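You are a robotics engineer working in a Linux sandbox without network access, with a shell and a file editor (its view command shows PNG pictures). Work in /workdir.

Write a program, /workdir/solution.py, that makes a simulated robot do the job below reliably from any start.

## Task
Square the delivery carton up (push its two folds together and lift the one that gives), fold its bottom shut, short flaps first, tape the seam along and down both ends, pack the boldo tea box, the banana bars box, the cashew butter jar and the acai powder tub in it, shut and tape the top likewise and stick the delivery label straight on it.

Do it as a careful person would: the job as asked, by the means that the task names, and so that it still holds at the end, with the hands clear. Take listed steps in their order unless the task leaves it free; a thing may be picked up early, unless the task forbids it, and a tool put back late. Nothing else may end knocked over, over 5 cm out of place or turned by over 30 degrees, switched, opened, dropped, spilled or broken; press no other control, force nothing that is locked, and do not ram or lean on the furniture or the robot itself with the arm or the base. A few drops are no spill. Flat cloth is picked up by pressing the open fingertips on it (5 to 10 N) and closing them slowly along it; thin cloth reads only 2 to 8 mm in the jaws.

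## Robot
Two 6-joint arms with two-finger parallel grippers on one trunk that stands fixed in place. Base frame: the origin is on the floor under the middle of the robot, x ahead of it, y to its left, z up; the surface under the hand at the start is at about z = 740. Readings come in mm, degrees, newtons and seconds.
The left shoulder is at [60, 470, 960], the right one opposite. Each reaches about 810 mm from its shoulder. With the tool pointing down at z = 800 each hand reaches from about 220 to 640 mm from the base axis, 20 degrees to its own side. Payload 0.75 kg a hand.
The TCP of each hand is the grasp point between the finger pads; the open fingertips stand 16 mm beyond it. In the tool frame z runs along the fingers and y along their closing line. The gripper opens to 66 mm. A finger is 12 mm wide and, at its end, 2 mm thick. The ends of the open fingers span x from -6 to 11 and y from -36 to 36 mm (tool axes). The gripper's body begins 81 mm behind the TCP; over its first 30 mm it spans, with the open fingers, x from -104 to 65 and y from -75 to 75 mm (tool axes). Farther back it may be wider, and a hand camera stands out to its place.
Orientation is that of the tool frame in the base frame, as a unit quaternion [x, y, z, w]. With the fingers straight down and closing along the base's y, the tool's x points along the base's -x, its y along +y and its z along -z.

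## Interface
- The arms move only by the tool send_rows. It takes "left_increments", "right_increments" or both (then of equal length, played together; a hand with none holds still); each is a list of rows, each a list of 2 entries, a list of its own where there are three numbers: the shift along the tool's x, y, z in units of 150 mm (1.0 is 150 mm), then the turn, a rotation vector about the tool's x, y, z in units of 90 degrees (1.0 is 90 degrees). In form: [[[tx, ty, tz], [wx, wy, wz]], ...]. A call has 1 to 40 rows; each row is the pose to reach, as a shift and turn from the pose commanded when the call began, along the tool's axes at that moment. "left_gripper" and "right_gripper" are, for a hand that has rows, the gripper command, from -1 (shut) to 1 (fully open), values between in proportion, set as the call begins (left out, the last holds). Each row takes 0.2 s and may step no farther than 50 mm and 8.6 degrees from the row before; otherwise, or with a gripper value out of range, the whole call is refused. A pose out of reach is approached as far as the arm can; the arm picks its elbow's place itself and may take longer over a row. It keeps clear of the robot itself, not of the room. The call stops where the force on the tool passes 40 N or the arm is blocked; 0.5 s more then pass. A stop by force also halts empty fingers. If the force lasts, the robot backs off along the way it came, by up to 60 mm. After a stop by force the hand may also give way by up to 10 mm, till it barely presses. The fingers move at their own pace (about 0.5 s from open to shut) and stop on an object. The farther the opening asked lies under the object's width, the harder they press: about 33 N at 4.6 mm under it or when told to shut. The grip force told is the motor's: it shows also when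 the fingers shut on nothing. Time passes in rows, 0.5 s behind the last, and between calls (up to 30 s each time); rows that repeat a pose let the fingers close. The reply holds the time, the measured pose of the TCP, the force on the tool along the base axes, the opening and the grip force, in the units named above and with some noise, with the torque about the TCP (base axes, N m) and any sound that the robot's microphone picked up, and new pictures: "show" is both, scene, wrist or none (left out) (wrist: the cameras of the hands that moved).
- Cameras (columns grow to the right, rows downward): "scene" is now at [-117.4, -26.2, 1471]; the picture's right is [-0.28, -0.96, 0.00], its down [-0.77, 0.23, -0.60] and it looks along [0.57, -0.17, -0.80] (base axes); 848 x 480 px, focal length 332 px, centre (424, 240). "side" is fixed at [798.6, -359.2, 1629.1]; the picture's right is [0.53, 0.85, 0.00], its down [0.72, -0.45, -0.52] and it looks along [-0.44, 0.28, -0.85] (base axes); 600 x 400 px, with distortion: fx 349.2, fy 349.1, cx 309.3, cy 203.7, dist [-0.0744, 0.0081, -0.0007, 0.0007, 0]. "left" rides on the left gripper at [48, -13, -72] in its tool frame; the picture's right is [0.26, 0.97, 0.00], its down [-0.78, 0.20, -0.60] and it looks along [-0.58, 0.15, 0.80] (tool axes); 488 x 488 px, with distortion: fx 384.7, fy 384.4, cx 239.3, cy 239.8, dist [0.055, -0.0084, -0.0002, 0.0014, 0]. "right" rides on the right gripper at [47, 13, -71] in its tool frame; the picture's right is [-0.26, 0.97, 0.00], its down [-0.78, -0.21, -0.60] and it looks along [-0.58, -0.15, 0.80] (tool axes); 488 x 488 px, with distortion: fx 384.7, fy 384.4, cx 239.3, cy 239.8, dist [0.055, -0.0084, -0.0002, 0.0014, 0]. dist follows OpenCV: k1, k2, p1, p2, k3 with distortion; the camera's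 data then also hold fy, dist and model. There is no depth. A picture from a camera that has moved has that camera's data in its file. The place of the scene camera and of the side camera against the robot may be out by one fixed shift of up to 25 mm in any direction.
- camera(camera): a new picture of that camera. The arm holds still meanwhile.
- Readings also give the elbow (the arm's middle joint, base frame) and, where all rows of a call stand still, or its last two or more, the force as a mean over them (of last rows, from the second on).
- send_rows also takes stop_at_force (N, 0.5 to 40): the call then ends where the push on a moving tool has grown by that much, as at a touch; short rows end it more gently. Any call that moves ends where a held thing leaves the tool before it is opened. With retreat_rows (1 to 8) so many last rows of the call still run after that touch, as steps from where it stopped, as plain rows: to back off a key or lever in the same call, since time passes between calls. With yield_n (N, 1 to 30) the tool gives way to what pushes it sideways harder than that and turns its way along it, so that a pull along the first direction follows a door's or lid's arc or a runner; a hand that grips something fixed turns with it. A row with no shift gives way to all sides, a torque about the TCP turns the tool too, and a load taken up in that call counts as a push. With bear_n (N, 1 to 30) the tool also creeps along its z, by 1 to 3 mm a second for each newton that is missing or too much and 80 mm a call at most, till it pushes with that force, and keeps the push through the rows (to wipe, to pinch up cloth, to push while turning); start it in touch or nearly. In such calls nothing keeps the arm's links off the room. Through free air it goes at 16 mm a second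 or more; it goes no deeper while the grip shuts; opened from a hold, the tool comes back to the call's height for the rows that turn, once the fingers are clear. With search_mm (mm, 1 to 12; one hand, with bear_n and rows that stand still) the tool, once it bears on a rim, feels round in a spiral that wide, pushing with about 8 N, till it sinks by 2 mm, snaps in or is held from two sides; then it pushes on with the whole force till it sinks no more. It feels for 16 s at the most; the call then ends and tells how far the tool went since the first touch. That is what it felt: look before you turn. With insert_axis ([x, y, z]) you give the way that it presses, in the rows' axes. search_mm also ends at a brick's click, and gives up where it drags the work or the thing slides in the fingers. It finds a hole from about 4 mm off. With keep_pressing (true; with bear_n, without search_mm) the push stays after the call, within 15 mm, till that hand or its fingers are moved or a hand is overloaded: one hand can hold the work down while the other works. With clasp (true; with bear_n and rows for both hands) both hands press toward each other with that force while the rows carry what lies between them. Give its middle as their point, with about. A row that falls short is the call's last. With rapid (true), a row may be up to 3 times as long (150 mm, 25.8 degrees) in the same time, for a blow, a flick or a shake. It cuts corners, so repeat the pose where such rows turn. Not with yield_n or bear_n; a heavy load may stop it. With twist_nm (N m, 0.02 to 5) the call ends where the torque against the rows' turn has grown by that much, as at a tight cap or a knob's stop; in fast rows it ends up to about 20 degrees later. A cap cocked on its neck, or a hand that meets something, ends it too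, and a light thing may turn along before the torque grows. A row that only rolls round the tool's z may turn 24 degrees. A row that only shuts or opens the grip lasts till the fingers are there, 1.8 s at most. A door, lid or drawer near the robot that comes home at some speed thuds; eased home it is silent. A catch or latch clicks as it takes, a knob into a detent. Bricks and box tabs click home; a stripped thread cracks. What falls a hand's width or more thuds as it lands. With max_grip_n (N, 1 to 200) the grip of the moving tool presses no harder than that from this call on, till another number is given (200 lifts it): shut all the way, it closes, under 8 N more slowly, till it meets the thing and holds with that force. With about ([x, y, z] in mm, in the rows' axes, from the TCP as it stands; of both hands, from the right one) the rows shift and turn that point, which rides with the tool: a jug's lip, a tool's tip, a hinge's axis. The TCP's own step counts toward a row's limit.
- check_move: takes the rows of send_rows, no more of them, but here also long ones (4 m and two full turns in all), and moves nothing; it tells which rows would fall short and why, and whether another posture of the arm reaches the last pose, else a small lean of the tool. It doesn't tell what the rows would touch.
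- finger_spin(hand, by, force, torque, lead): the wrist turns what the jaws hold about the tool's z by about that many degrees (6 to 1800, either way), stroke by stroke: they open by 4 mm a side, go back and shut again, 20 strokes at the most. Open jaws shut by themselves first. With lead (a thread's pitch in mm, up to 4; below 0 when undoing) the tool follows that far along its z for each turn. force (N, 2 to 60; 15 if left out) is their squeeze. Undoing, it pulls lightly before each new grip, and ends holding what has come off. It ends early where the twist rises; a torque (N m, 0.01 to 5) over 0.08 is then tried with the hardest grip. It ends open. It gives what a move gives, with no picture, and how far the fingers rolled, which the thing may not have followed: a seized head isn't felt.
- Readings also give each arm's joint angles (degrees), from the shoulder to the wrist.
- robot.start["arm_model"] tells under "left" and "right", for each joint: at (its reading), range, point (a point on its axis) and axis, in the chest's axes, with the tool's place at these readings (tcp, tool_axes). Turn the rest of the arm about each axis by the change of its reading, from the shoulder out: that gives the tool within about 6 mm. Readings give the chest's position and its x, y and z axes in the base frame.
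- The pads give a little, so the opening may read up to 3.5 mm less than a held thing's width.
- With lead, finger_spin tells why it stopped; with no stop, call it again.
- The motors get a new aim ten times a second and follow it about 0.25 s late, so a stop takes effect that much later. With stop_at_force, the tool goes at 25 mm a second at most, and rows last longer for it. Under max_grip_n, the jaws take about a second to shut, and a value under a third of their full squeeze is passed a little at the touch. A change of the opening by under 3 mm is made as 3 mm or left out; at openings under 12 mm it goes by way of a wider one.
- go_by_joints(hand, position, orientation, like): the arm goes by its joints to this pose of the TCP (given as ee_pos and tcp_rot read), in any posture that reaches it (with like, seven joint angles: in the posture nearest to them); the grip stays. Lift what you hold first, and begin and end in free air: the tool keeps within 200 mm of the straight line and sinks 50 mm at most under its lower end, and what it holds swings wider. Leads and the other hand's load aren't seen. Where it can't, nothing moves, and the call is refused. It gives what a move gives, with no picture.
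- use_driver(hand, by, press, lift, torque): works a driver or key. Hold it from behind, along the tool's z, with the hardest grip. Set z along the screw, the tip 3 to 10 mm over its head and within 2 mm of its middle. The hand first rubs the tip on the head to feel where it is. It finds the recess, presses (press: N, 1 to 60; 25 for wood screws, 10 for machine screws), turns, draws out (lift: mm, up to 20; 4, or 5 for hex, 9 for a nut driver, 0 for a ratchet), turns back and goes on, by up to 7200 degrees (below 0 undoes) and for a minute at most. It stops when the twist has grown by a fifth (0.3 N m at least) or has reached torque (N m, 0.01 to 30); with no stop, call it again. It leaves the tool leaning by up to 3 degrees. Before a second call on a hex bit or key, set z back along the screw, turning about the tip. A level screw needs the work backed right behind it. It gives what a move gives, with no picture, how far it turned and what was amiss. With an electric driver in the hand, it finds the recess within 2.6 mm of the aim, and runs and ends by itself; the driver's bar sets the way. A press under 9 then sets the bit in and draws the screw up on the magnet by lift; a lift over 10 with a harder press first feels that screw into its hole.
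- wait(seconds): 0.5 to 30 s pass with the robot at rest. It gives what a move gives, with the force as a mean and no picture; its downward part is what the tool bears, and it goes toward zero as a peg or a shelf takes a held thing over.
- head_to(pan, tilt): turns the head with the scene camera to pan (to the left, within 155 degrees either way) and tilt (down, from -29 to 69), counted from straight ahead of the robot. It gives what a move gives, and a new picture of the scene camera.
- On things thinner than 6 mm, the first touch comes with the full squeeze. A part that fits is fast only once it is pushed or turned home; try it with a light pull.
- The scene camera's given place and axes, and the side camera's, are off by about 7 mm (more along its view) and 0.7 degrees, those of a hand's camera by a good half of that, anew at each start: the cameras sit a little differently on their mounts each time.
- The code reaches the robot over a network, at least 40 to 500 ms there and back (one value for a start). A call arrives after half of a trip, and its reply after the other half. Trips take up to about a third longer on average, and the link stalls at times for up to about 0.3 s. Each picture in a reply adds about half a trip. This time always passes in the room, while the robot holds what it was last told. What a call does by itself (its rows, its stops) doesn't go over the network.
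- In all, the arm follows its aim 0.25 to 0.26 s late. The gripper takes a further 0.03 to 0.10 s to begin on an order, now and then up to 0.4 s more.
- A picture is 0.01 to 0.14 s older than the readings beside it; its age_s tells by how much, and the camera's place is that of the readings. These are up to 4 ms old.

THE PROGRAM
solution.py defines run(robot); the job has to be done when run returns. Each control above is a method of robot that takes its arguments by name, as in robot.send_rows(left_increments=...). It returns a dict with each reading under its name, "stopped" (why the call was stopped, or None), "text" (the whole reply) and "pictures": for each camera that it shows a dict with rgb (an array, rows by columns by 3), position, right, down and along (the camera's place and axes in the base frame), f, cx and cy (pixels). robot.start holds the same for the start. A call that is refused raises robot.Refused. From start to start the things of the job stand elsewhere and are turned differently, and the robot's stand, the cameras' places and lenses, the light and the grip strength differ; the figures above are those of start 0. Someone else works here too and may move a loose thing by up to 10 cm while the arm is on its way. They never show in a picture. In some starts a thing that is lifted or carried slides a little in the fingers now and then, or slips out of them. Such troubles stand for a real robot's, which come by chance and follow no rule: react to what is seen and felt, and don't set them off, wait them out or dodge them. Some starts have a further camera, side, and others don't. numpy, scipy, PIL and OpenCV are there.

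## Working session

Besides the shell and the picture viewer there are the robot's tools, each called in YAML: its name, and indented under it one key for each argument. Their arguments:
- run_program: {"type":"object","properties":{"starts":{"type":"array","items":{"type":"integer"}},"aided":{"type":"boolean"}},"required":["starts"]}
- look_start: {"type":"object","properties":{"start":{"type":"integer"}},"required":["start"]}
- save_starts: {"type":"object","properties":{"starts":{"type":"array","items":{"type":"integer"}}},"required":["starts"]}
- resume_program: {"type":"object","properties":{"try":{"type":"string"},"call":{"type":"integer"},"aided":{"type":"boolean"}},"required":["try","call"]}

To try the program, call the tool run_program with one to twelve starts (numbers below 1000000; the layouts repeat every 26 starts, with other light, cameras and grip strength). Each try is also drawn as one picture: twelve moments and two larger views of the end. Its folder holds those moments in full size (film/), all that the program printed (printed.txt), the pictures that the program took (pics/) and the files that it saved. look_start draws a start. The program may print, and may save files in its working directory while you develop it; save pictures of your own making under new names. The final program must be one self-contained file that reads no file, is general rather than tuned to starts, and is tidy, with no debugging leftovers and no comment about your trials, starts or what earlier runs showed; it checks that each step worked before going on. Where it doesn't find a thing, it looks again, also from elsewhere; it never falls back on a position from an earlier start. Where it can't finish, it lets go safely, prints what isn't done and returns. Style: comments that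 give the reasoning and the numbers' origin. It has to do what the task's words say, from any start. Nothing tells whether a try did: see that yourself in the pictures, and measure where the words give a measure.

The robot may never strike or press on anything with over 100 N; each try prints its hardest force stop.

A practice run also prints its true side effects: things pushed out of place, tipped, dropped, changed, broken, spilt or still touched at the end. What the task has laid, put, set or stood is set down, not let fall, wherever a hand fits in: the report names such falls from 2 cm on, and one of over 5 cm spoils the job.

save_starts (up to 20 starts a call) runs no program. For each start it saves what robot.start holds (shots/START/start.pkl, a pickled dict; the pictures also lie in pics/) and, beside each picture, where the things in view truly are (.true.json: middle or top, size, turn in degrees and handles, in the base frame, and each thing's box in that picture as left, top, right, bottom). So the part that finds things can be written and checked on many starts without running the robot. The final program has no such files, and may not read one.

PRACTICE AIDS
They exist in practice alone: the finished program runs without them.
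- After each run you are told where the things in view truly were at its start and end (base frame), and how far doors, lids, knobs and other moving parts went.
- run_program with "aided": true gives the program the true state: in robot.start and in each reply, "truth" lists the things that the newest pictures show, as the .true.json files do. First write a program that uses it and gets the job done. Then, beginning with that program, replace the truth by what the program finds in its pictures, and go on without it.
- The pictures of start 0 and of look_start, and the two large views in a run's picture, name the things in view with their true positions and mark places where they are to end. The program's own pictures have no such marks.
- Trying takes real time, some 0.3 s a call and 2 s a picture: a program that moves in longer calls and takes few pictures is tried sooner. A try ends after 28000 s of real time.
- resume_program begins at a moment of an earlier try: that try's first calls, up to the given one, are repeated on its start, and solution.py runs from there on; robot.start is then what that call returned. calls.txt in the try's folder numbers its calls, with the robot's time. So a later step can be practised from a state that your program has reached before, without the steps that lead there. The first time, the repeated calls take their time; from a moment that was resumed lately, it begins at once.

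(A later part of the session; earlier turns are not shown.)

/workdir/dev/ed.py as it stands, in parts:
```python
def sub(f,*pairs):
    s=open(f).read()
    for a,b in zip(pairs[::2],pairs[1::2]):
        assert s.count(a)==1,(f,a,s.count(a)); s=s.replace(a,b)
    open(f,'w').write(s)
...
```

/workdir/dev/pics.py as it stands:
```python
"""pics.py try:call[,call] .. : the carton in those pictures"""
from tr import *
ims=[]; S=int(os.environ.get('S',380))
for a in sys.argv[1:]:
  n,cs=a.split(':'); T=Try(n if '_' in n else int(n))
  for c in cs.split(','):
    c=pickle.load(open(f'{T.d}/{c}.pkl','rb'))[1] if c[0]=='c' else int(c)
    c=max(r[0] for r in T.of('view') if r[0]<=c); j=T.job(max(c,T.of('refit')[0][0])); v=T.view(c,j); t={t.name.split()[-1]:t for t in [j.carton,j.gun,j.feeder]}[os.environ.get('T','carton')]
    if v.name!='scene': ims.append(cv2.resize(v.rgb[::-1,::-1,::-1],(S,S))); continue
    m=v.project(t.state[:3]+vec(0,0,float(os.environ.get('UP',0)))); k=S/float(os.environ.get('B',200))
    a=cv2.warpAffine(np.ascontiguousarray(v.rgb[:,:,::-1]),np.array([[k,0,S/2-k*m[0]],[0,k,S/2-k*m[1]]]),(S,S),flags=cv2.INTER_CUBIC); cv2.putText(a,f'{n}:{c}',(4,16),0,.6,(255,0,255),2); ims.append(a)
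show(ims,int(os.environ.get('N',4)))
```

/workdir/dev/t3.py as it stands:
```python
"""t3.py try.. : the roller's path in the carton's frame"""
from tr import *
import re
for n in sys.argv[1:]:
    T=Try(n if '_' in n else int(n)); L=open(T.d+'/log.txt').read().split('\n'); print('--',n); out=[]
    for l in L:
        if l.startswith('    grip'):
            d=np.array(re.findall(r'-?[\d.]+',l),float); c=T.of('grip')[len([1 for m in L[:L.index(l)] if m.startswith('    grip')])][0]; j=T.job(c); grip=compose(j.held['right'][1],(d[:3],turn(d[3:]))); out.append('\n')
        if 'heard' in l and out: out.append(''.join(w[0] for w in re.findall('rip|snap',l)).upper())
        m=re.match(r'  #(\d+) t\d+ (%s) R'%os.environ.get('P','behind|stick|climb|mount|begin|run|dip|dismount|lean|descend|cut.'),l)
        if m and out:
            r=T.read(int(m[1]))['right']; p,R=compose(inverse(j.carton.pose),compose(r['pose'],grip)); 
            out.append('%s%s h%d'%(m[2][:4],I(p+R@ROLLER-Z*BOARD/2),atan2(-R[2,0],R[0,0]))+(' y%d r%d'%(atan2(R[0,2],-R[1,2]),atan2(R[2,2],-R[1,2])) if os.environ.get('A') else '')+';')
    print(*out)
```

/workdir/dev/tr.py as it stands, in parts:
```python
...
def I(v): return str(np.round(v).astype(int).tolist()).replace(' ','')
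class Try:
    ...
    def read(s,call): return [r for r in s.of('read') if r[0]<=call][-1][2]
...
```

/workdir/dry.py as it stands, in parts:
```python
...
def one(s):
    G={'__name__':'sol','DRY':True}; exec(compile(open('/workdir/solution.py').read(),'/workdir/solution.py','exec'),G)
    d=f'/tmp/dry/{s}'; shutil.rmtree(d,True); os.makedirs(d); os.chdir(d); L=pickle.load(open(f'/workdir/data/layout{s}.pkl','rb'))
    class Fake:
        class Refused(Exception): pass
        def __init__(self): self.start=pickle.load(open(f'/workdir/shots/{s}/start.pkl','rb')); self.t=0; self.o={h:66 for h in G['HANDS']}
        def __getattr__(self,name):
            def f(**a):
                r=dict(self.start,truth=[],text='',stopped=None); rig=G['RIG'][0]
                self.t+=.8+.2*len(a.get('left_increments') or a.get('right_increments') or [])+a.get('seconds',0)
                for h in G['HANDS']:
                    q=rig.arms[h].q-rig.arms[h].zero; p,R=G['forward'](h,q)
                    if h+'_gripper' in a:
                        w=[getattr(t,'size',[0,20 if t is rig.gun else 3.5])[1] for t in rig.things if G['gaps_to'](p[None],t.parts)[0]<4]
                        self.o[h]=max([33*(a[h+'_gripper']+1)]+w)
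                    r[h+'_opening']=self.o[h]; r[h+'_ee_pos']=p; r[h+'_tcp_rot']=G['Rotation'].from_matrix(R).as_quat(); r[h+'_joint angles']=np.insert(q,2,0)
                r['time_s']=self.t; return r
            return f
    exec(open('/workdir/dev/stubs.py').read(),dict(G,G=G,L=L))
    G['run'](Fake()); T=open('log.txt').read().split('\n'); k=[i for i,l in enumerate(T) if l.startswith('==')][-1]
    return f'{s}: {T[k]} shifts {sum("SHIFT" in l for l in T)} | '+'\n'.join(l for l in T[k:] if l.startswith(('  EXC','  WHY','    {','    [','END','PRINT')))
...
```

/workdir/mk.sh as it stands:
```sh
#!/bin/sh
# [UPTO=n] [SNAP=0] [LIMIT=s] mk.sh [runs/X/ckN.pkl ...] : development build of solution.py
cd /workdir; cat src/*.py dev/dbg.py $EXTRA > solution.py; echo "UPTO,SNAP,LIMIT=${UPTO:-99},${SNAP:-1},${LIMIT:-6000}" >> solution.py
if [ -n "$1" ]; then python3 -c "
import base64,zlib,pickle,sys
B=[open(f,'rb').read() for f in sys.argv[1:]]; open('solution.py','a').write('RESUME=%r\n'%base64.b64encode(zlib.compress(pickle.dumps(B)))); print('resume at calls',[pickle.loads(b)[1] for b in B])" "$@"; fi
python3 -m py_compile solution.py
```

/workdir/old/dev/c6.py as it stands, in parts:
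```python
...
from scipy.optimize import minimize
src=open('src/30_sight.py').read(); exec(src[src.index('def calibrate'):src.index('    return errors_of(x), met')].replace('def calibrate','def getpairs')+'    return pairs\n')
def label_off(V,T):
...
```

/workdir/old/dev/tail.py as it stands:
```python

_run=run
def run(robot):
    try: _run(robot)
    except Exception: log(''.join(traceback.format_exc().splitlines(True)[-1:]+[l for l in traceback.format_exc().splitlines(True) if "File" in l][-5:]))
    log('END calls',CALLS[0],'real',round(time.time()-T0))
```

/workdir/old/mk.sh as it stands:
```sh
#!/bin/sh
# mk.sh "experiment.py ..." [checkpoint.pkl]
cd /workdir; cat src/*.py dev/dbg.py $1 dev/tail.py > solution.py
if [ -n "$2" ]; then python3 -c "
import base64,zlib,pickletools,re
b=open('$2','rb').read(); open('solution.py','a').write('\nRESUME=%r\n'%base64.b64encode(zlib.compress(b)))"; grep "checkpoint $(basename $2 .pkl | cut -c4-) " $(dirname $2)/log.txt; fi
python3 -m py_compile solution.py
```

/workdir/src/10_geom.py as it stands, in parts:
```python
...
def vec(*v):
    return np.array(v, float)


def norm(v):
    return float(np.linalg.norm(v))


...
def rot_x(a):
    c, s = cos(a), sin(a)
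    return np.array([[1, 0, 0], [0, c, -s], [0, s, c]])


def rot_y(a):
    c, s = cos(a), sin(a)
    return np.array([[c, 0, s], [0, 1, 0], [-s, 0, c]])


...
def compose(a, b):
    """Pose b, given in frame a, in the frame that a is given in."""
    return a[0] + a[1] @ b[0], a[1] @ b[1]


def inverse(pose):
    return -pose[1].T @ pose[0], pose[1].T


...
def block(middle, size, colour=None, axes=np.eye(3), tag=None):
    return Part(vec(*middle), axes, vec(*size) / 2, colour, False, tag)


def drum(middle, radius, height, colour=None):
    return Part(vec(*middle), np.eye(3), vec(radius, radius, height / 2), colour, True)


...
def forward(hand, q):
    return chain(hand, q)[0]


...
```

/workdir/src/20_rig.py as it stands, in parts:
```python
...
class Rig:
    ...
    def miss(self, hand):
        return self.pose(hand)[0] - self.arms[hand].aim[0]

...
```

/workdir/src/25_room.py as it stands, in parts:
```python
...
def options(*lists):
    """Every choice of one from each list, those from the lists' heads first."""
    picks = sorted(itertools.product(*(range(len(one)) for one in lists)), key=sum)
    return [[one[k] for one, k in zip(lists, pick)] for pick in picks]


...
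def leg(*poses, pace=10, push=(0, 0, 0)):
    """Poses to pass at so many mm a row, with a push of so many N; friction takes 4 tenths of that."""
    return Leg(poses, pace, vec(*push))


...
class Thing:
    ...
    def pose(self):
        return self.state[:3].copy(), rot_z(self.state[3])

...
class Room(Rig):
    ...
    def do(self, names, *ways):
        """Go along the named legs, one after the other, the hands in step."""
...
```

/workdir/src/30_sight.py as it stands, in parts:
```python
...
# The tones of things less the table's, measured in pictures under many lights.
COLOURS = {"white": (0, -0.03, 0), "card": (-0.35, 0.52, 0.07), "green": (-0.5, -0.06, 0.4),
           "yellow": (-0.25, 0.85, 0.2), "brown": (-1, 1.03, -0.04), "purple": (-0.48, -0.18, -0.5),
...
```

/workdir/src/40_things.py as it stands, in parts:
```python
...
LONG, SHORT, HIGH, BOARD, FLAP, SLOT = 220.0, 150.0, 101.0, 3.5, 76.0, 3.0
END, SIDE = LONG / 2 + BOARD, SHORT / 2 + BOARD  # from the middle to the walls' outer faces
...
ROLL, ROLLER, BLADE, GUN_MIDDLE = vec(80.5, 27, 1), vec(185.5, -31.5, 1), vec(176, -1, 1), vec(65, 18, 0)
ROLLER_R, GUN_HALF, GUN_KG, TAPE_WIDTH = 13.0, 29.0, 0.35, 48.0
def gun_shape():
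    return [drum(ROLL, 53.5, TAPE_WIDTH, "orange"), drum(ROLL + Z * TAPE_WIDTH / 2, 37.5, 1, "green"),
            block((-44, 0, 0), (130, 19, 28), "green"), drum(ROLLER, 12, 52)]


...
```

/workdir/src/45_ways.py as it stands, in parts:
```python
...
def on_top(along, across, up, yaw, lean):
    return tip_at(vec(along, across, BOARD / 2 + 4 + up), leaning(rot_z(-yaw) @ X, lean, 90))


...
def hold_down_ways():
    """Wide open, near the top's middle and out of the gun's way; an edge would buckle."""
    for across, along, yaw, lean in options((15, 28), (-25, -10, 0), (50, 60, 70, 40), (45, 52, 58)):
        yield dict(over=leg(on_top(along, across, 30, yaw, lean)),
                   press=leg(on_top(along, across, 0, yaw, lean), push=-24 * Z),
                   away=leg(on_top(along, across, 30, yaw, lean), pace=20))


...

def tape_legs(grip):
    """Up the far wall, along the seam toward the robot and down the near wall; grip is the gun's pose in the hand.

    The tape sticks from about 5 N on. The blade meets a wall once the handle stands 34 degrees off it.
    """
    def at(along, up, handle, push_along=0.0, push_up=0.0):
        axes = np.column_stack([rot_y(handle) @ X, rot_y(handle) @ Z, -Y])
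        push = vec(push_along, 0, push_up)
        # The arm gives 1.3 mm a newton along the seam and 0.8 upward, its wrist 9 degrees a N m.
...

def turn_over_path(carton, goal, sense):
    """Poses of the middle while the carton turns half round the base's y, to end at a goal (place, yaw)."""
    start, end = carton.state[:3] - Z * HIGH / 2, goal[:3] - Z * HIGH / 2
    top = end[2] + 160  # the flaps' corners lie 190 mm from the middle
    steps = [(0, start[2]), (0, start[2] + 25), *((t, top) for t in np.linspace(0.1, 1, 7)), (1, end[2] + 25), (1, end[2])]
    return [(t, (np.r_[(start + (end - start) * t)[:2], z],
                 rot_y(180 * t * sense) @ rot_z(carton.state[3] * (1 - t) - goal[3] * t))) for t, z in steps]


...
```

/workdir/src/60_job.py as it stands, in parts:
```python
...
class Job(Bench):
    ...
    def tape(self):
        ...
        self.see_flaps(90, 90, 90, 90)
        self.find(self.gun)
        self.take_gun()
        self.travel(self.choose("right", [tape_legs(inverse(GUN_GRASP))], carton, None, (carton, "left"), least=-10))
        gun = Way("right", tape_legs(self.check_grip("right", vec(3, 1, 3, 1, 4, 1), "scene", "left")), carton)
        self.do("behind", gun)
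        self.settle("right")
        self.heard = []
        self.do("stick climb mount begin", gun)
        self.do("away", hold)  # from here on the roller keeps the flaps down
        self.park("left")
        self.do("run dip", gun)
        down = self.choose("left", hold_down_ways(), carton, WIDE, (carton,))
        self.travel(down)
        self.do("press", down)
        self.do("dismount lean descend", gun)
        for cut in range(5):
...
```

```bash
cd /workdir && cat > /tmp/e.py <<'E'
import sys; sys.path.insert(0,'/workdir/dev')
from ed import *
sub('src/30_sight.py','"card": (-0.35, 0.52, 0.07)','"card": (-0.62, 0.55, 0.06)')
sub('src/40_things.py','''            block((-44, 0, 0), (130, 19, 28), "green"), drum(ROLLER, 12, 52)]''','''            block((-44, 0, 0), (130, 22, 28), "green"), drum(ROLLER, 12, 52), block(BLADE - 3 * X, (6, 6, 56))]''')
cut('src/45_ways.py','def tape_legs','def turn_over_path','''def tape_legs(grip, firm=1.0):
    """Up the far wall, along the seam toward the robot and down the near wall; grip is the gun's pose in the hand.

    The tape sticks from about 4 N on, and drags with 2 N. The roller passes the two edges in the air,
    or it would catch. The blade meets a wall once the handle stands 34 degrees off it.
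    """
    def pressing(along_n, up_n, *places, pace=6):
        force, poses = vec(along_n, 0, up_n), []
        for along, up, handle in places:
            axes = rot_y(handle) @ rot_x(90)
            torque = (np.cross(axes @ ROLLER, force) + np.cross(axes @ GUN_MIDDLE, 9.81 * GUN_KG * Z))[1] / 1000
            # The wrist gives 7.5 degrees a N m; over 0.62 N m the handle pries the jaws and turns by 26 more.
            twist = 7.5 * torque + 26 * (torque - np.clip(torque, -0.62, 0.62))
            poses.append(compose((vec(along, 0, BOARD + up) - axes @ ROLLER, rot_y(twist) @ axes), inverse(grip)))
        return leg(*poses, pace=pace, push=force / 0.6)

    def cut(handle, up):
        blade = (rot_y(handle) @ rot_x(90) @ (BLADE - ROLLER))[0]
        return pressing(min(5.5, 190 / handle), 0, (-END - max(ROLLER_R, blade), up, handle))
    r, wall, far, near = ROLLER_R, END + ROLLER_R, -5.3 * firm, 6.5 * firm
    return dict(
        over=pressing(0, 0, (wall + 15, 30, 94)), behind=pressing(0, 0, (wall + 12, -58, 94), pace=25),
        stick=pressing(far, 0, (wall, -60, 94), pace=4), climb=pressing(far, 1, (wall, -10, 94)),
        ease=pressing(-1, 0, (wall, -10, 94)), mount=pressing(0, 1, (wall - 3, 19, 94), (96, 21, 95)),
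        begin=pressing(-1, -8, (96, r, 95), (50, r, 97)), run=pressing(-1, -9, (-65, r, 97), pace=12),
        dip=pressing(-1, -5.5, *((-65 - 35 * t, r, 95 - 66 * t) for t in np.linspace(0, 1, 7)), pace=25),
        dismount=pressing(-1, -1, (-END, r, 28), (-END - 12, 11, 27), (-END - 18, -2, 25), (-END - 16, -10, 25)),
        lean=pressing(near, -1, (-wall, -12, 25)), descend=pressing(near, -2, (-wall, -27, 25), (-wall, -44, 28)),
        cut0=cut(34, -50), cut1=cut(46, -54), cut2=cut(58, -54), cut3=cut(66, -54), cut4=cut(66, -66),
        away=pressing(0, 0, (-END - 50, -55, 62), (-END - 50, 60, 62), pace=20))


''')
sub('src/45_ways.py','options((15, 28), (-25, -10, 0), (50, 60, 70, 40), (45, 52, 58))','options((15, 28), (-10, 5, -25), (50, 40, 60, 70), (45, 52, 58, 64))',
'press=leg(on_top(along, across, 0, yaw, lean), push=-24 * Z)','press=leg(on_top(along, across, 0, yaw, lean), push=-28 * Z)')
sub('src/60_job.py','self.do("stick climb mount begin", gun)','''self.do("stick climb ease", gun)
        for _ in range(3):
            self.do("mount", gun)
            if norm(self.miss("right")[:2]) < 6:
                break
            gun.offset = gun.offset + 7 * Z  # it has caught on the edge, so it hangs lower than was thought
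        self.do("begin", gun)''')
E
python3 /tmp/e.py && ./mk.sh && ./dry.py 14 20 0 8 | cut -c1-200; grep -h "chose L \['press'" /tmp/dry/{14,20,0,8}/log.txt; cd dev; B=150 UP=30 python3 pics.py 079_start0:265,271,273,275
```

```text
14: == 12 stick the label on #339 t792 real 23 shifts 6 | END #358 t839 real 24
20: == 12 stick the label on #330 t791 real 25 shifts 6 | END #349 t836 real 26
0: == 12 stick the label on #321 t767 real 21 shifts 5 | END #340 t812 real 22
8: == 12 stick the label on #339 t788 real 26 shifts 6 | END #358 t834 real 27
    chose L ['press', 'away'] [23] gap 14 [46,45,57,-130,-34,-62]
    chose L ['press', 'away'] [11] gap 9 [47,52,55,45,34,121]
    chose L ['press', 'away'] [23] gap 14 [46,46,55,49,35,119]
    chose L ['press', 'away'] [11] gap 9 [47,52,54,44,35,121]
    chose L ['press', 'away'] [8] gap 12 [51,44,55,35,37,135]
    chose L ['press', 'away'] [3] gap 12 [52,51,51,-151,-38,-41]
    chose L ['press', 'away'] [8] gap 12 [51,44,55,35,37,135]
    chose L ['press', 'away'] [3] gap 12 [52,51,51,-151,-38,-41]
```

View /workdir/v/a.png

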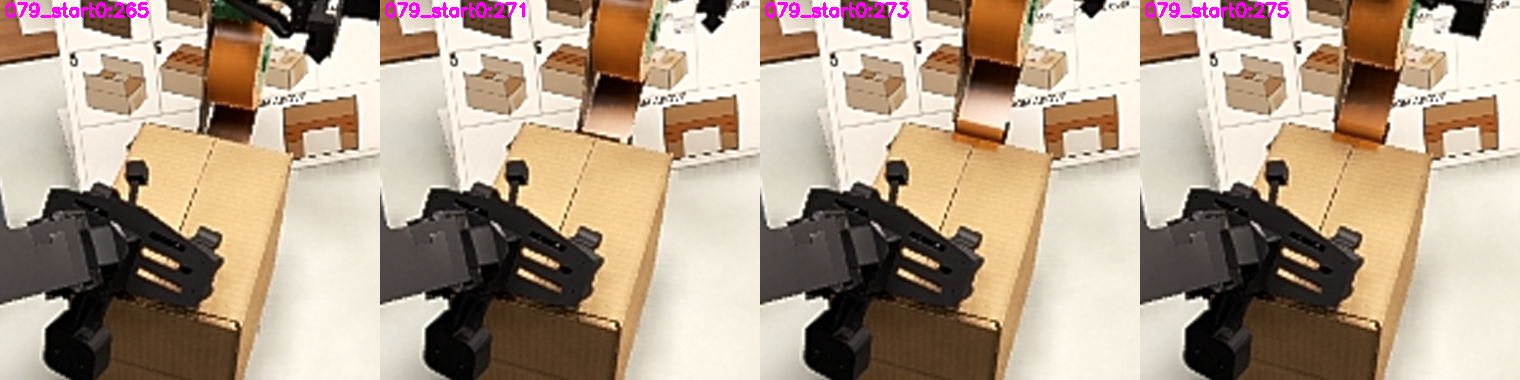

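```bash
cd /workdir && LIMIT=5000 ./mk.sh
```

```text
(no output)
```

run_program:
  starts: [8,14,0,19]
  aided: true

```text
start 8: the program ran to its end; ended at 1115 s after 726 calls; force stops 0; side effects: ord tea broken; picture: runs/081_start8/film.png
truly, at the start (base frame, mm): delivery carton middle [481.0, -144.0, 742.0], turned -74.0 degrees; boldo tea box middle [329.0, 47.0, 770.0], turned -66.0 degrees; delivery carton inside top [438.0, -156.0, 818.0], turned -74.0 degrees; banana bars box middle [461.0, 230.0, 761.0], turned -167.0 degrees; cashew butter jar middle [445.0, 87.0, 773.0], turned 72.0 degrees; acai powder tub middle [329.0, 262.0, 777.0], turned 134.0 degrees; delivery label middle [643.0, 153.0, 815.0], turned -75.0 degrees; delivery carton left bottom flap middle [390.0, -134.0, 748.0], turned to 0.0 degrees (shut 90.0, open 0.0); delivery carton front bottom flap middle [396.0, -168.0, 742.0], turned to 0.0 degrees (shut 90.0, open 0.0); delivery carton left wall middle [472.0, -110.0, 748.0], turned to 2.0 degrees (shut 90.0, open 0.0); delivery carton back bottom flap middle [437.0, -313.0, 751.0], turned to 0.0 degrees (shut 90.0, open 0.0); delivery carton right bottom flap middle [450.0, -345.0, 744.0], turned to -0.0 degrees (shut 90.0, open 0.0); delivery carton left top flap middle [553.0, -87.0, 748.0], turned to 0.0 degrees (shut 90.0, open 0.0); delivery carton back wall middle [522.0, -288.0, 751.0], turned to 178.0 degrees (shut 90.0, open 0.0); delivery carton front top flap middle [567.0, -120.0, 742.0], turned to 0.0 degrees (shut 90.0, open 0.0); delivery carton back top flap middle [608.0, -264.0, 751.0], turned to 0.0 degrees (shut 90.0, open 0.0)
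truly, at the end (base frame, mm): boldo tea box middle [325.0, -91.0, 777.0], turned -104.0 degrees; delivery carton inside top [383.0, -123.0, 748.0], turned -15.0 degrees; banana bars box middle [442.0, -125.0, 768.0], turned 75.0 degrees; cashew butter jar middle [374.0, -161.0, 776.0], turned -47.0 degrees; acai powder tub middle [394.0, -89.0, 781.0], turned -86.0 degrees; delivery label middle [387.0, -91.0, 846.0], turned -104.0 degrees
truly, parts that move: delivery carton left bottom flap turns from 90 (shut) to 0 (open) degrees: 0 at the start, 0 to 107.8 on the way, 89.7 at the end; delivery carton front bottom flap turns from 90 (shut) to 0 (open) degrees: 0 at the start, -2.1 to 90.3 on the way, 90 at the end; delivery carton left wall turns from 90 (shut) to 0 (open) degrees: 2 at the start, 2 to 135 on the way, 87.5 at the end; delivery carton back bottom flap turns from 90 (shut) to 0 (open) degrees: 0 at the start, -2 to 90.3 on the way, 90 at the end; delivery carton right bottom flap turns from 90 (shut) to 0 (open) degrees: -0 at the start, -0 to 99 on the way, 89.7 at the end; delivery carton left top flap turns from 90 (shut) to 0 (open) degrees: 0 at the start, -0.2 to 94.9 on the way, 90 at the end; delivery carton back wall turns from 90 (shut) to 0 (open) degrees: 178 at the start, 45 to 178 on the way, 92.5 at the end; delivery carton front top flap turns from 90 (shut) to 0 (open) degrees: 0 at the start, -1.6 to 90.3 on the way, 90.3 at the end

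start 14: the program ran to its end; ended at 1138 s after 690 calls; force stops 0; side effects: none; picture: runs/081_start14/film.png
truly, at the start (base frame, mm): delivery carton middle [494.0, -122.0, 742.0], turned -87.0 degrees; boldo tea box middle [350.0, 119.0, 770.0], turned -76.0 degrees; delivery carton inside top [449.0, -124.0, 818.0], turned -87.0 degrees; banana bars box middle [516.0, 120.0, 761.0], turned -158.0 degrees; cashew butter jar middle [456.0, 366.0, 773.0], turned -75.0 degrees; acai powder tub middle [441.0, 256.0, 777.0], turned 126.0 degrees; delivery label middle [661.0, 174.0, 815.0], turned -67.0 degrees; delivery carton left bottom flap middle [407.0, -91.0, 748.0], turned to 0.0 degrees (shut 90.0, open 0.0); delivery carton front bottom flap middle [405.0, -126.0, 742.0], turned to 0.0 degrees (shut 90.0, open 0.0); delivery carton left wall middle [492.0, -87.0, 748.0], turned to 2.0 degrees (shut 90.0, open 0.0); delivery carton back bottom flap middle [412.0, -276.0, 751.0], turned to 0.0 degrees (shut 90.0, open 0.0); delivery carton left top flap middle [577.0, -83.0, 748.0], turned to 0.0 degrees (shut 90.0, open 0.0); delivery carton back wall middle [501.0, -272.0, 751.0], turned to 178.0 degrees (shut 90.0, open 0.0); delivery carton front top flap middle [582.0, -117.0, 742.0], turned to 0.0 degrees (shut 90.0, open 0.0); delivery carton back top flap middle [590.0, -267.0, 751.0], turned to 0.0 degrees (shut 90.0, open 0.0); delivery carton right top flap middle [588.0, -302.0, 744.0], turned to -0.0 degrees (shut 90.0, open 0.0)
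truly, at the end (base frame, mm): boldo tea box middle [359.0, -78.0, 777.0], turned -117.0 degrees; delivery carton inside top [421.0, -116.0, 748.0], turned -22.0 degrees; banana bars box middle [478.0, -129.0, 768.0], turned 68.0 degrees; cashew butter jar middle [404.0, -150.0, 776.0], turned 133.0 degrees; acai powder tub middle [428.0, -81.0, 781.0], turned 170.0 degrees; delivery label middle [432.0, -88.0, 846.0], turned -111.0 degrees
truly, parts that move: delivery carton left bottom flap turns from 90 (shut) to 0 (open) degrees: 0 at the start, 0 to 105.2 on the way, 89.7 at the end; delivery carton front bottom flap turns from 90 (shut) to 0 (open) degrees: 0 at the start, 0 to 90.3 on the way, 90 at the end; delivery carton left wall turns from 90 (shut) to 0 (open) degrees: 2 at the start, 2 to 135 on the way, 87.5 at the end; delivery carton back bottom flap turns from 90 (shut) to 0 (open) degrees: 0 at the start, -2.3 to 90.3 on the way, 90 at the end; delivery carton left top flap turns from 90 (shut) to 0 (open) degrees: 0 at the start, 0 to 95.6 on the way, 89.9 at the end; delivery carton back wall turns from 90 (shut) to 0 (open) degrees: 178 at the start, 45 to 178 on the way, 92.5 at the end; delivery carton front top flap turns from 90 (shut) to 0 (open) degrees: 0 at the start, -1.7 to 90.4 on the way, 90.3 at the end; delivery carton back top flap turns from 90 (shut) to 0 (open) degrees: 0 at the start, -1.3 to 90.3 on the way, 90.2 at the end

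start 0: the program ran to its end; ended at 1098 s after 734 calls; force stops 0; side effects: none; picture: runs/081_start0/film.png
truly, at the start (base frame, mm): boldo tea box middle [259.0, 185.0, 770.0], turned 67.0 degrees; delivery carton inside top [339.0, -188.0, 818.0], turned -92.0 degrees; banana bars box middle [415.0, 50.0, 761.0], turned -15.0 degrees; cashew butter jar middle [389.0, 217.0, 773.0], turned 52.0 degrees; acai powder tub middle [558.0, -55.0, 777.0], turned 93.0 degrees; delivery label middle [535.0, 95.0, 815.0], turned -87.0 degrees; label feeder middle [561.0, 96.0, 777.0], turned -87.0 degrees; delivery carton back wall middle [379.0, -339.0, 751.0], turned to 178.0 degrees (shut 90.0, open 0.0); delivery carton back top flap middle [467.0, -342.0, 751.0], turned to 0.0 degrees (shut 90.0, open 0.0); delivery carton back bottom flap middle [290.0, -336.0, 751.0], turned to 0.0 degrees (shut 90.0, open 0.0); delivery carton left bottom flap middle [300.0, -152.0, 748.0], turned to 0.0 degrees (shut 90.0, open 0.0); delivery carton left wall middle [385.0, -154.0, 748.0], turned to 2.0 degrees (shut 90.0, open 0.0); delivery carton front top flap middle [472.0, -193.0, 742.0], turned to 0.0 degrees (shut 90.0, open 0.0); delivery carton front bottom flap middle [295.0, -187.0, 742.0], turned to 0.0 degrees (shut 90.0, open 0.0); delivery carton left top flap middle [470.0, -157.0, 748.0], turned to 0.0 degrees (shut 90.0, open 0.0); leaflet middle [736.0, -259.0, 873.0], turned -87.0 degrees
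truly, at the end (base frame, mm): boldo tea box middle [317.0, -86.0, 777.0], turned -109.0 degrees; delivery carton inside top [378.0, -119.0, 748.0], turned -17.0 degrees; banana bars box middle [436.0, -124.0, 768.0], turned 75.0 degrees; cashew butter jar middle [368.0, -152.0, 776.0], turned -166.0 degrees; acai powder tub middle [387.0, -87.0, 781.0], turned 88.0 degrees; delivery label middle [384.0, -87.0, 846.0], turned -106.0 degrees
truly, parts that move: delivery carton back wall turns from 90 (shut) to 0 (open) degrees: 178 at the start, 45 to 178 on the way, 91.7 at the end; delivery carton back top flap turns from 90 (shut) to 0 (open) degrees: 0 at the start, -0.8 to 90.3 on the way, 90.2 at the end; delivery carton back bottom flap turns from 90 (shut) to 0 (open) degrees: 0 at the start, -2.9 to 90.3 on the way, 90 at the end; delivery carton left bottom flap turns from 90 (shut) to 0 (open) degrees: 0 at the start, 0 to 104.2 on the way, 89.7 at the end; delivery carton left wall turns from 90 (shut) to 0 (open) degrees: 2 at the start, 2 to 135 on the way, 88.3 at the end; delivery carton front top flap turns from 90 (shut) to 0 (open) degrees: 0 at the start, -4.1 to 90.3 on the way, 90.3 at the end; delivery carton front bottom flap turns from 90 (shut) to 0 (open) degrees: 0 at the start, -0.2 to 90.3 on the way, 90 at the end; delivery carton left top flap turns from 90 (shut) to 0 (open) degrees: 0 at the start, 0 to 93.5 on the way, 90 at the end

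start 19: the program ran to its end; ended at 628 s after 370 calls; force stops 0; side effects: none; picture: runs/081_start19/film.png
truly, at the start (base frame, mm): delivery carton middle [390.0, -133.0, 742.0], turned -74.0 degrees; boldo tea box middle [394.0, 66.0, 770.0], turned -109.0 degrees; delivery carton inside top [347.0, -145.0, 818.0], turned -74.0 degrees; banana bars box middle [529.0, 83.0, 761.0], turned 62.0 degrees; cashew butter jar middle [401.0, 183.0, 773.0], turned -109.0 degrees; acai powder tub middle [446.0, 281.0, 777.0], turned 71.0 degrees; delivery label middle [657.0, 156.0, 815.0], turned -83.0 degrees; delivery carton left bottom flap middle [298.0, -123.0, 748.0], turned to 0.0 degrees (shut 90.0, open 0.0); delivery carton left wall middle [380.0, -99.0, 748.0], turned to 2.0 degrees (shut 90.0, open 0.0); delivery carton front bottom flap middle [304.0, -157.0, 742.0], turned to 0.0 degrees (shut 90.0, open 0.0); delivery carton left top flap middle [462.0, -76.0, 748.0], turned to 0.0 degrees (shut 90.0, open 0.0); delivery carton front top flap middle [475.0, -109.0, 742.0], turned to 0.0 degrees (shut 90.0, open 0.0); delivery carton back bottom flap middle [345.0, -302.0, 751.0], turned to 0.0 degrees (shut 90.0, open 0.0); delivery carton back wall middle [431.0, -277.0, 751.0], turned to 178.0 degrees (shut 90.0, open 0.0); delivery carton back top flap middle [516.0, -253.0, 751.0], turned to 0.0 degrees (shut 90.0, open 0.0)
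truly, at the end (base frame, mm): boldo tea box middle [377.0, -240.0, 777.0], turned -116.0 degrees; delivery carton inside top [429.0, -280.0, 748.0], turned -27.0 degrees; banana bars box middle [529.0, 83.0, 761.0], turned 62.0 degrees; cashew butter jar middle [401.0, 183.0, 773.0], turned -109.0 degrees; acai powder tub middle [446.0, 281.0, 777.0], turned 71.0 degrees; delivery label middle [657.0, 156.0, 815.0], turned -83.0 degrees; delivery carton back top flap middle [397.0, -350.0, 881.0], turned to -0.3 degrees (shut 90.0, open 0.0); delivery carton left top flap middle [331.0, -230.0, 877.0], turned to -0.4 degrees (shut 90.0, open 0.0); delivery carton front top flap middle [464.0, -212.0, 881.0], turned to -0.2 degrees (shut 90.0, open 0.0); delivery carton back wall middle [397.0, -350.0, 792.0], turned to 91.2 degrees (shut 90.0, open 0.0)
truly, parts that move: delivery carton left bottom flap turns from 90 (shut) to 0 (open) degrees: 0 at the start, 0 to 107.7 on the way, 89.9 at the end; delivery carton left wall turns from 90 (shut) to 0 (open) degrees: 2 at the start, 2 to 135 on the way, 88.8 at the end; delivery carton front bottom flap turns from 90 (shut) to 0 (open) degrees: 0 at the start, -0.7 to 90.4 on the way, 90.2 at the end; delivery carton left top flap turns from 90 (shut) to 0 (open) degrees: 0 at the start, -0.4 to 0 on the way, -0.4 at the end; delivery carton front top flap turns from 90 (shut) to 0 (open) degrees: 0 at the start, -1.5 to 1.5 on the way, -0.2 at the end; delivery carton back bottom flap turns from 90 (shut) to 0 (open) degrees: 0 at the start, -2.4 to 90.3 on the way, 90.2 at the end; delivery carton back wall turns from 90 (shut) to 0 (open) degrees: 178 at the start, 45 to 178 on the way, 91.2 at the end; delivery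 carton back top flap turns from 90 (shut) to 0 (open) degrees: 0 at the start, -0.3 to 2.3 on the way, -0.3 at the end
```

```bash
cd /workdir; ./sm 081; cd dev; python3 t3.py 8 14 0 19
```

```text
--- 081_start0: 0 1 2 3 4 5 6 6 7 8 9 10 11 12  END #730 t1094 real 2691
6 #340   the boldo tea box has been moved < reach < take < shift < bring < fetch < pack:2109
--- 081_start14: 0 1 2 3 4 5 6 7 8 9 10 11 12  END #686 t1133 real 2771
--- 081_start19: 0 1 2 3 4 5 6 7 7 7  END #366 t622 real 1586
7 #361   the left hand has no room or reach for its next move < choose < choose < plan < pack:2110
7 #361   the left hand has no room or reach for its next move < choose < choose < plan < pack:2110
7 #361   the left hand has no room or reach for its next move < choose < choose < plan < pack:2110
7 #361 PRINT Gave up, as the left hand has no room or reach for its next move. Not done: pack the banana bars box; pack the cashew butter jar; pack the acai powder tub; shut the top; tape th
--- 081_start8: 0 1 2 3 4 5 6 7 8 9 9 10 11 12  END #722 t1111 real 2734
9 #483   a move was stopped: stopped in row 3 (left hand): the held thing left the tool; the commanded pose is now the measured one < lose_track < play < move < do < do < take < shift < brin
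-- 8

 behi[138,-2,-59] h94; stic[92,0,-46] h103; RR clim[88,-1,4] h104; moun[94,0,24] h95; RR begi[50,-1,17] h96; RR run[-67,0,17] h97; R dip[-109,-2,-3] h32; R dism[-136,-1,-19] h26; SR lean[-111,-4,-3] h20; desc[-108,-8,-40] h24; S  
 behi[134,0,-60] h94; R stic[91,2,-45] h103; RSR clim[87,2,6] h104; R moun[117,-5,25] h91; moun[95,1,32] h95; RR begi[50,0,25] h98; RR run[-70,-2,21] h98; RR dip[-111,-4,5] h32; R dism[-130,5,12] h21; S lean[-92,-7,15] h17; R desc[-92,-5,-5] h16; RS
-- 14

 behi[134,-1,-61] h94; stic[91,1,-45] h103; RR clim[87,-1,6] h105; moun[95,1,22] h95; RR begi[52,0,16] h96; RR run[-66,-1,14] h97; R dip[-110,-3,-3] h32; dism[-136,-3,-20] h26; lean[-107,-5,-2] h20; desc[-105,-7,-40] h24; cut0[-97,-5,-24] h23; cut1[-93,-7,-36] h35; cut2[-106,-5,-45] h50; S cut3[-120,-3,-49] h60; 
 behi[136,-1,-60] h94; R stic[91,1,-45] h103; SR clim[87,0,6] h104; moun[94,1,23] h95; RR begi[51,-2,14] h97; RR run[-69,-3,11] h98; RR dip[-112,-5,-1] h32; dism[-135,-3,-18] h26; R lean[-107,-6,-1] h20; desc[-105,-9,-40] h24; S
-- 0

 behi[137,-2,-60] h94; stic[100,2,-46] h101; RR clim[96,0,3] h102; moun[95,0,23] h95; RR begi[49,1,15] h96; RR run[-65,-1,15] h97; RR dip[-108,-1,4] h31; dism[-136,-2,-18] h26; R lean[-118,-2,-4] h21; R desc[-117,-5,-41] h25; cut0[-109,-2,-26] h24; cut1[-104,-4,-39] h37; S cut2[-110,-5,-46] h50; 
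 behi[137,-2,-60] h94; RSR stic[103,0,-45] h101; SRR clim[98,-1,7] h103; moun[96,0,24] h95; RR begi[54,-3,12] h96; RR run[-64,-3,13] h97; RR dip[-107,-2,4] h31; dism[-134,-3,-16] h26; R lean[-116,-2,-2] h21; R desc[-116,-5,-38] h24; S
-- 19

 behi[136,-4,-60] h94; stic[101,2,-44] h102; RR clim[96,1,6] h103; moun[96,1,24] h95; RR begi[53,0,18] h96; RR run[-67,-1,18] h98; RR dip[-108,-1,4] h31; dism[-137,-1,-19] h26; R lean[-120,-1,-4] h21; R desc[-119,-4,-42] h25; cut0[-111,-2,-30] h25; cut1[-104,-3,-38] h37; S cut2[-113,-2,-44] h50;
```

```bash
cd /workdir
cd dev; B=170 UP=-20 python3 pics.py 8:ck5,ck6,ck12,9999 14:ck5,ck6,ck12,9999 0:ck5,ck6,ck12,9999
```

```text
(no output)
```

View /workdir/v/a.png

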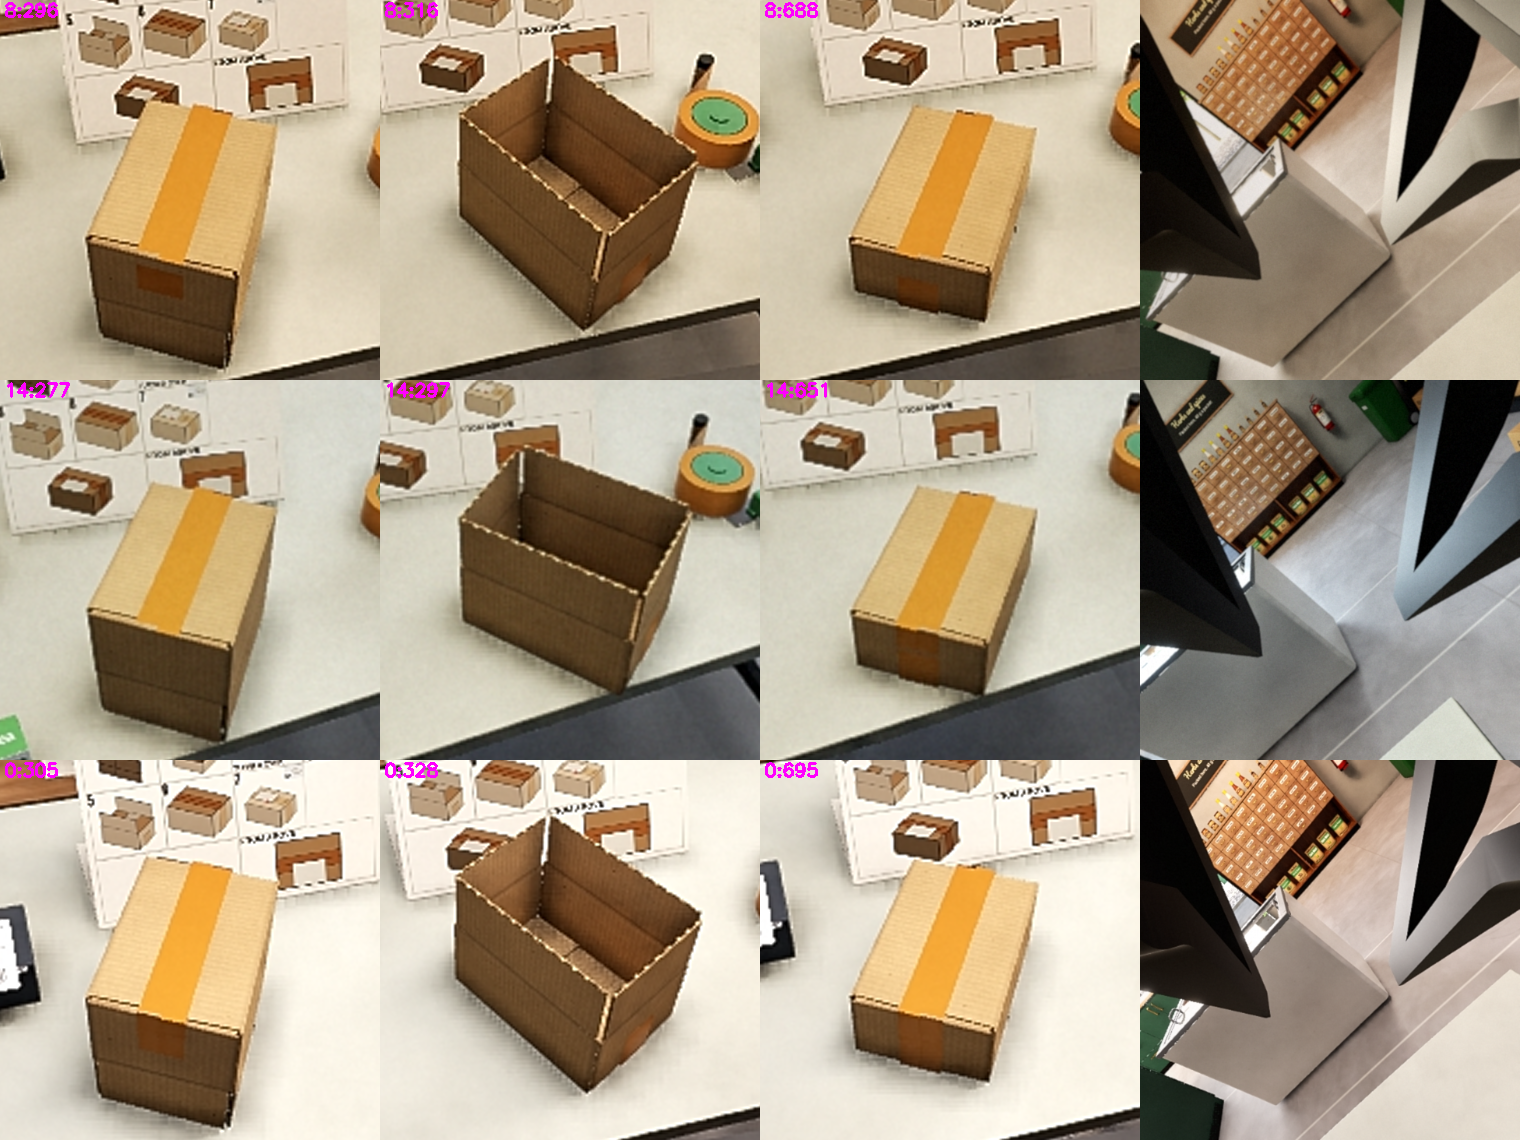

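```bash
cd /workdir/dev && python3 - <<'E'
import re
s=open('t3.py').read()
s=s.replace("""if os.environ.get('A') else '')+';')""","""if os.environ.get('A') else '')+(' M%d o%.1f m%s'%(100*(j.carton.pose[1].T@r['M'])[1],r['o'],I(j.carton.pose[1].T@(r['pose'][0]-forward('right',r['q'])[0]))) if os.environ.get('F') else '')+';')""")
open('t3.py','w').write(s)
E
F=1 P='dip|dismount|lean|descend|cut0' python3 t3.py 8 14 0 19 079_start8 079_start19 079_start2; cd ..; for s in 8 14 0 19; do grep -E 'see carton|^==' runs/081_start$s/log.txt | grep -A3 -E '^== (4|11)' | cut -c1-100 | grep -v '^--' | awk 'NR%4==3||NR%4==0'; done
```

```text
-- 8

 RR RR RR R dip[-109,-2,-3] h32 M-69 o23.2 m[-3,-1,-10]; R dism[-136,-1,-19] h26 M40 o21.6 m[-3,-2,-6]; SR lean[-111,-4,-3] h20 M98 o24.8 m[8,0,-4]; desc[-108,-8,-40] h24 M65 o24.8 m[12,0,-7]; S  
 R RSR R RR RR RR dip[-111,-4,5] h32 M-57 o22.8 m[-3,-3,-7]; R dism[-130,5,12] h21 M-68 o21.8 m[-7,0,2]; S lean[-92,-7,15] h17 M32 o21.8 m[21,2,-4]; R desc[-92,-5,-5] h16 M-73 o23.0 m[15,1,-1]; RS
-- 14

 RR RR RR R dip[-110,-3,-3] h32 M-64 o23.5 m[-2,-1,-8]; dism[-136,-3,-20] h26 M34 o21.9 m[-3,-1,-7]; lean[-107,-5,-2] h20 M84 o24.3 m[11,0,-5]; desc[-105,-7,-40] h24 M58 o24.3 m[15,-1,-7]; cut0[-97,-5,-24] h23 M76 o25.4 m[8,-1,-3]; S 
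 R SR RR RR RR dip[-112,-5,-1] h32 M-57 o23.2 m[-4,-3,-7]; dism[-135,-3,-18] h26 M35 o21.9 m[-3,-2,-5]; R lean[-107,-6,-1] h20 M86 o24.6 m[10,0,-4]; desc[-105,-9,-40] h24 M59 o24.6 m[15,0,-7]; S
-- 0

 RR RR RR RR dip[-108,-1,4] h31 M-92 o22.6 m[-3,-2,-5]; dism[-136,-2,-18] h26 M34 o21.8 m[-3,-2,-5]; R lean[-118,-2,-4] h21 M109 o22.7 m[2,-1,-4]; R desc[-117,-5,-41] h25 M76 o22.6 m[5,-2,-6]; cut0[-109,-2,-26] h24 M111 o23.6 m[-2,-2,-3]; S 
 RSR SRR RR RR RR dip[-107,-2,4] h31 M-86 o22.3 m[-1,-1,-4]; dism[-134,-3,-16] h26 M31 o21.8 m[-2,-2,-5]; R lean[-116,-2,-2] h21 M102 o22.4 m[3,-1,-2]; R desc[-116,-5,-38] h24 M71 o22.3 m[5,-1,-4]; S
-- 19

 RR RR RR RR dip[-108,-1,4] h31 M-89 o22.6 m[-3,0,-5]; dism[-137,-1,-19] h26 M37 o21.6 m[-4,-1,-6]; R lean[-120,-1,-4] h21 M103 o22.8 m[-1,0,-4]; R desc[-119,-4,-42] h25 M78 o22.6 m[3,-1,-6]; cut0[-111,-2,-30] h25 M111 o23.8 m[-2,-1,-3]; S
-- 079_start8

 R RR RR dip[-111,1,0] h33 M-69 o22.8 m[0,0,4]; dism[-132,-3,-13] h25 M20 o21.8 m[-1,-2,-3]; lean[-122,0,-2] h21 M74 o22.4 m[-11,-4,-2]; R desc[-119,2,-32] h23 M57 o22.6 m[-11,-2,-3]; cut0[-116,-1,-40] h31 M46 o22.6 m[-6,-1,-3]; S
-- 079_start19

 RR R RR RR dip[-108,2,5] h32 M-83 o22.3 m[1,0,7]; dism[-131,-1,-12] h25 M18 o21.8 m[-1,-1,-2]; lean[-122,1,-4] h21 M80 o21.8 m[-11,-3,-4]; R desc[-121,1,-32] h23 M64 o21.8 m[-14,-3,-3]; cut0[-121,0,-42] h31 M56 o21.8 m[-9,-2,-4]; S
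-- 079_start2

 RR R R RR RR dip[-108,4,6] h32 M-96 o22.4 m[0,2,7]; dism[-131,-2,-15] h25 M30 o21.6 m[0,-1,-4]; lean[-128,2,-7] h22 M93 o21.6 m[-15,-2,-4]; R desc[-127,2,-33] h24 M80 o21.8 m[-18,-4,-3]; cut0[-126,0,-43] h32 M69 o21.8 m[-12,-3,-3]; S
    see carton [234] 0.54 [427,-128,916,-24,90,89,90,91,0] d[2,-1,0,0,0,-1,0,1,0]
    see carton [296] 0.57 [425,-127,916,-24,90,88,90,90,0] d[-1,1,0,0,0,-1,0,-1,0]
    see carton [622] 0.56 [431,-145,843,-27,90,92,90,92,90] d[1,-2,0,0,0,2,0,2,0]
    see carton [688] 0.58 [429,-142,843,-26,90,91,90,90,90] d[-3,2,0,1,0,-1,0,-2,0]
    see carton [204] 0.53 [471,-135,916,-27,90,89,90,91,0] d[-2,-2,0,-1,0,-1,0,1,0]
    see carton [277] 0.58 [474,-134,916,-26,90,87,90,91,0] d[3,1,0,1,0,-2,0,0,0]
    see carton [588] 0.58 [468,-144,844,-28,90,90,90,90,90] d[-3,-2,0,0,0,0,0,0,0]
    see carton [651] 0.60 [470,-143,844,-28,90,88,90,88,90] d[2,1,0,0,0,-2,0,-2,0]
    see carton [236] 0.59 [424,-132,915,-25,90,90,90,91,0] d[-1,0,0,0,0,0,0,1,0]
    see carton [305] 0.62 [426,-131,915,-24,90,89,90,90,0] d[2,1,0,1,0,-1,0,-1,0]
    see carton [633] 0.65 [421,-140,842,-25,90,91,90,89,90] d[-3,-2,0,2,0,1,0,-1,0]
    see carton [695] 0.61 [424,-141,842,-27,90,90,90,88,90] d[2,-1,0,-2,0,-1,0,0,0]
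    see carton [210] 0.51 [427,-125,915,-26,90,90,90,91,0] d[1,1,0,-1,0,0,0,1,0]
    see carton [281] 0.59 [428,-126,915,-25,90,89,90,90,0] d[1,-1,0,1,0,-2,0,-1,0]
```

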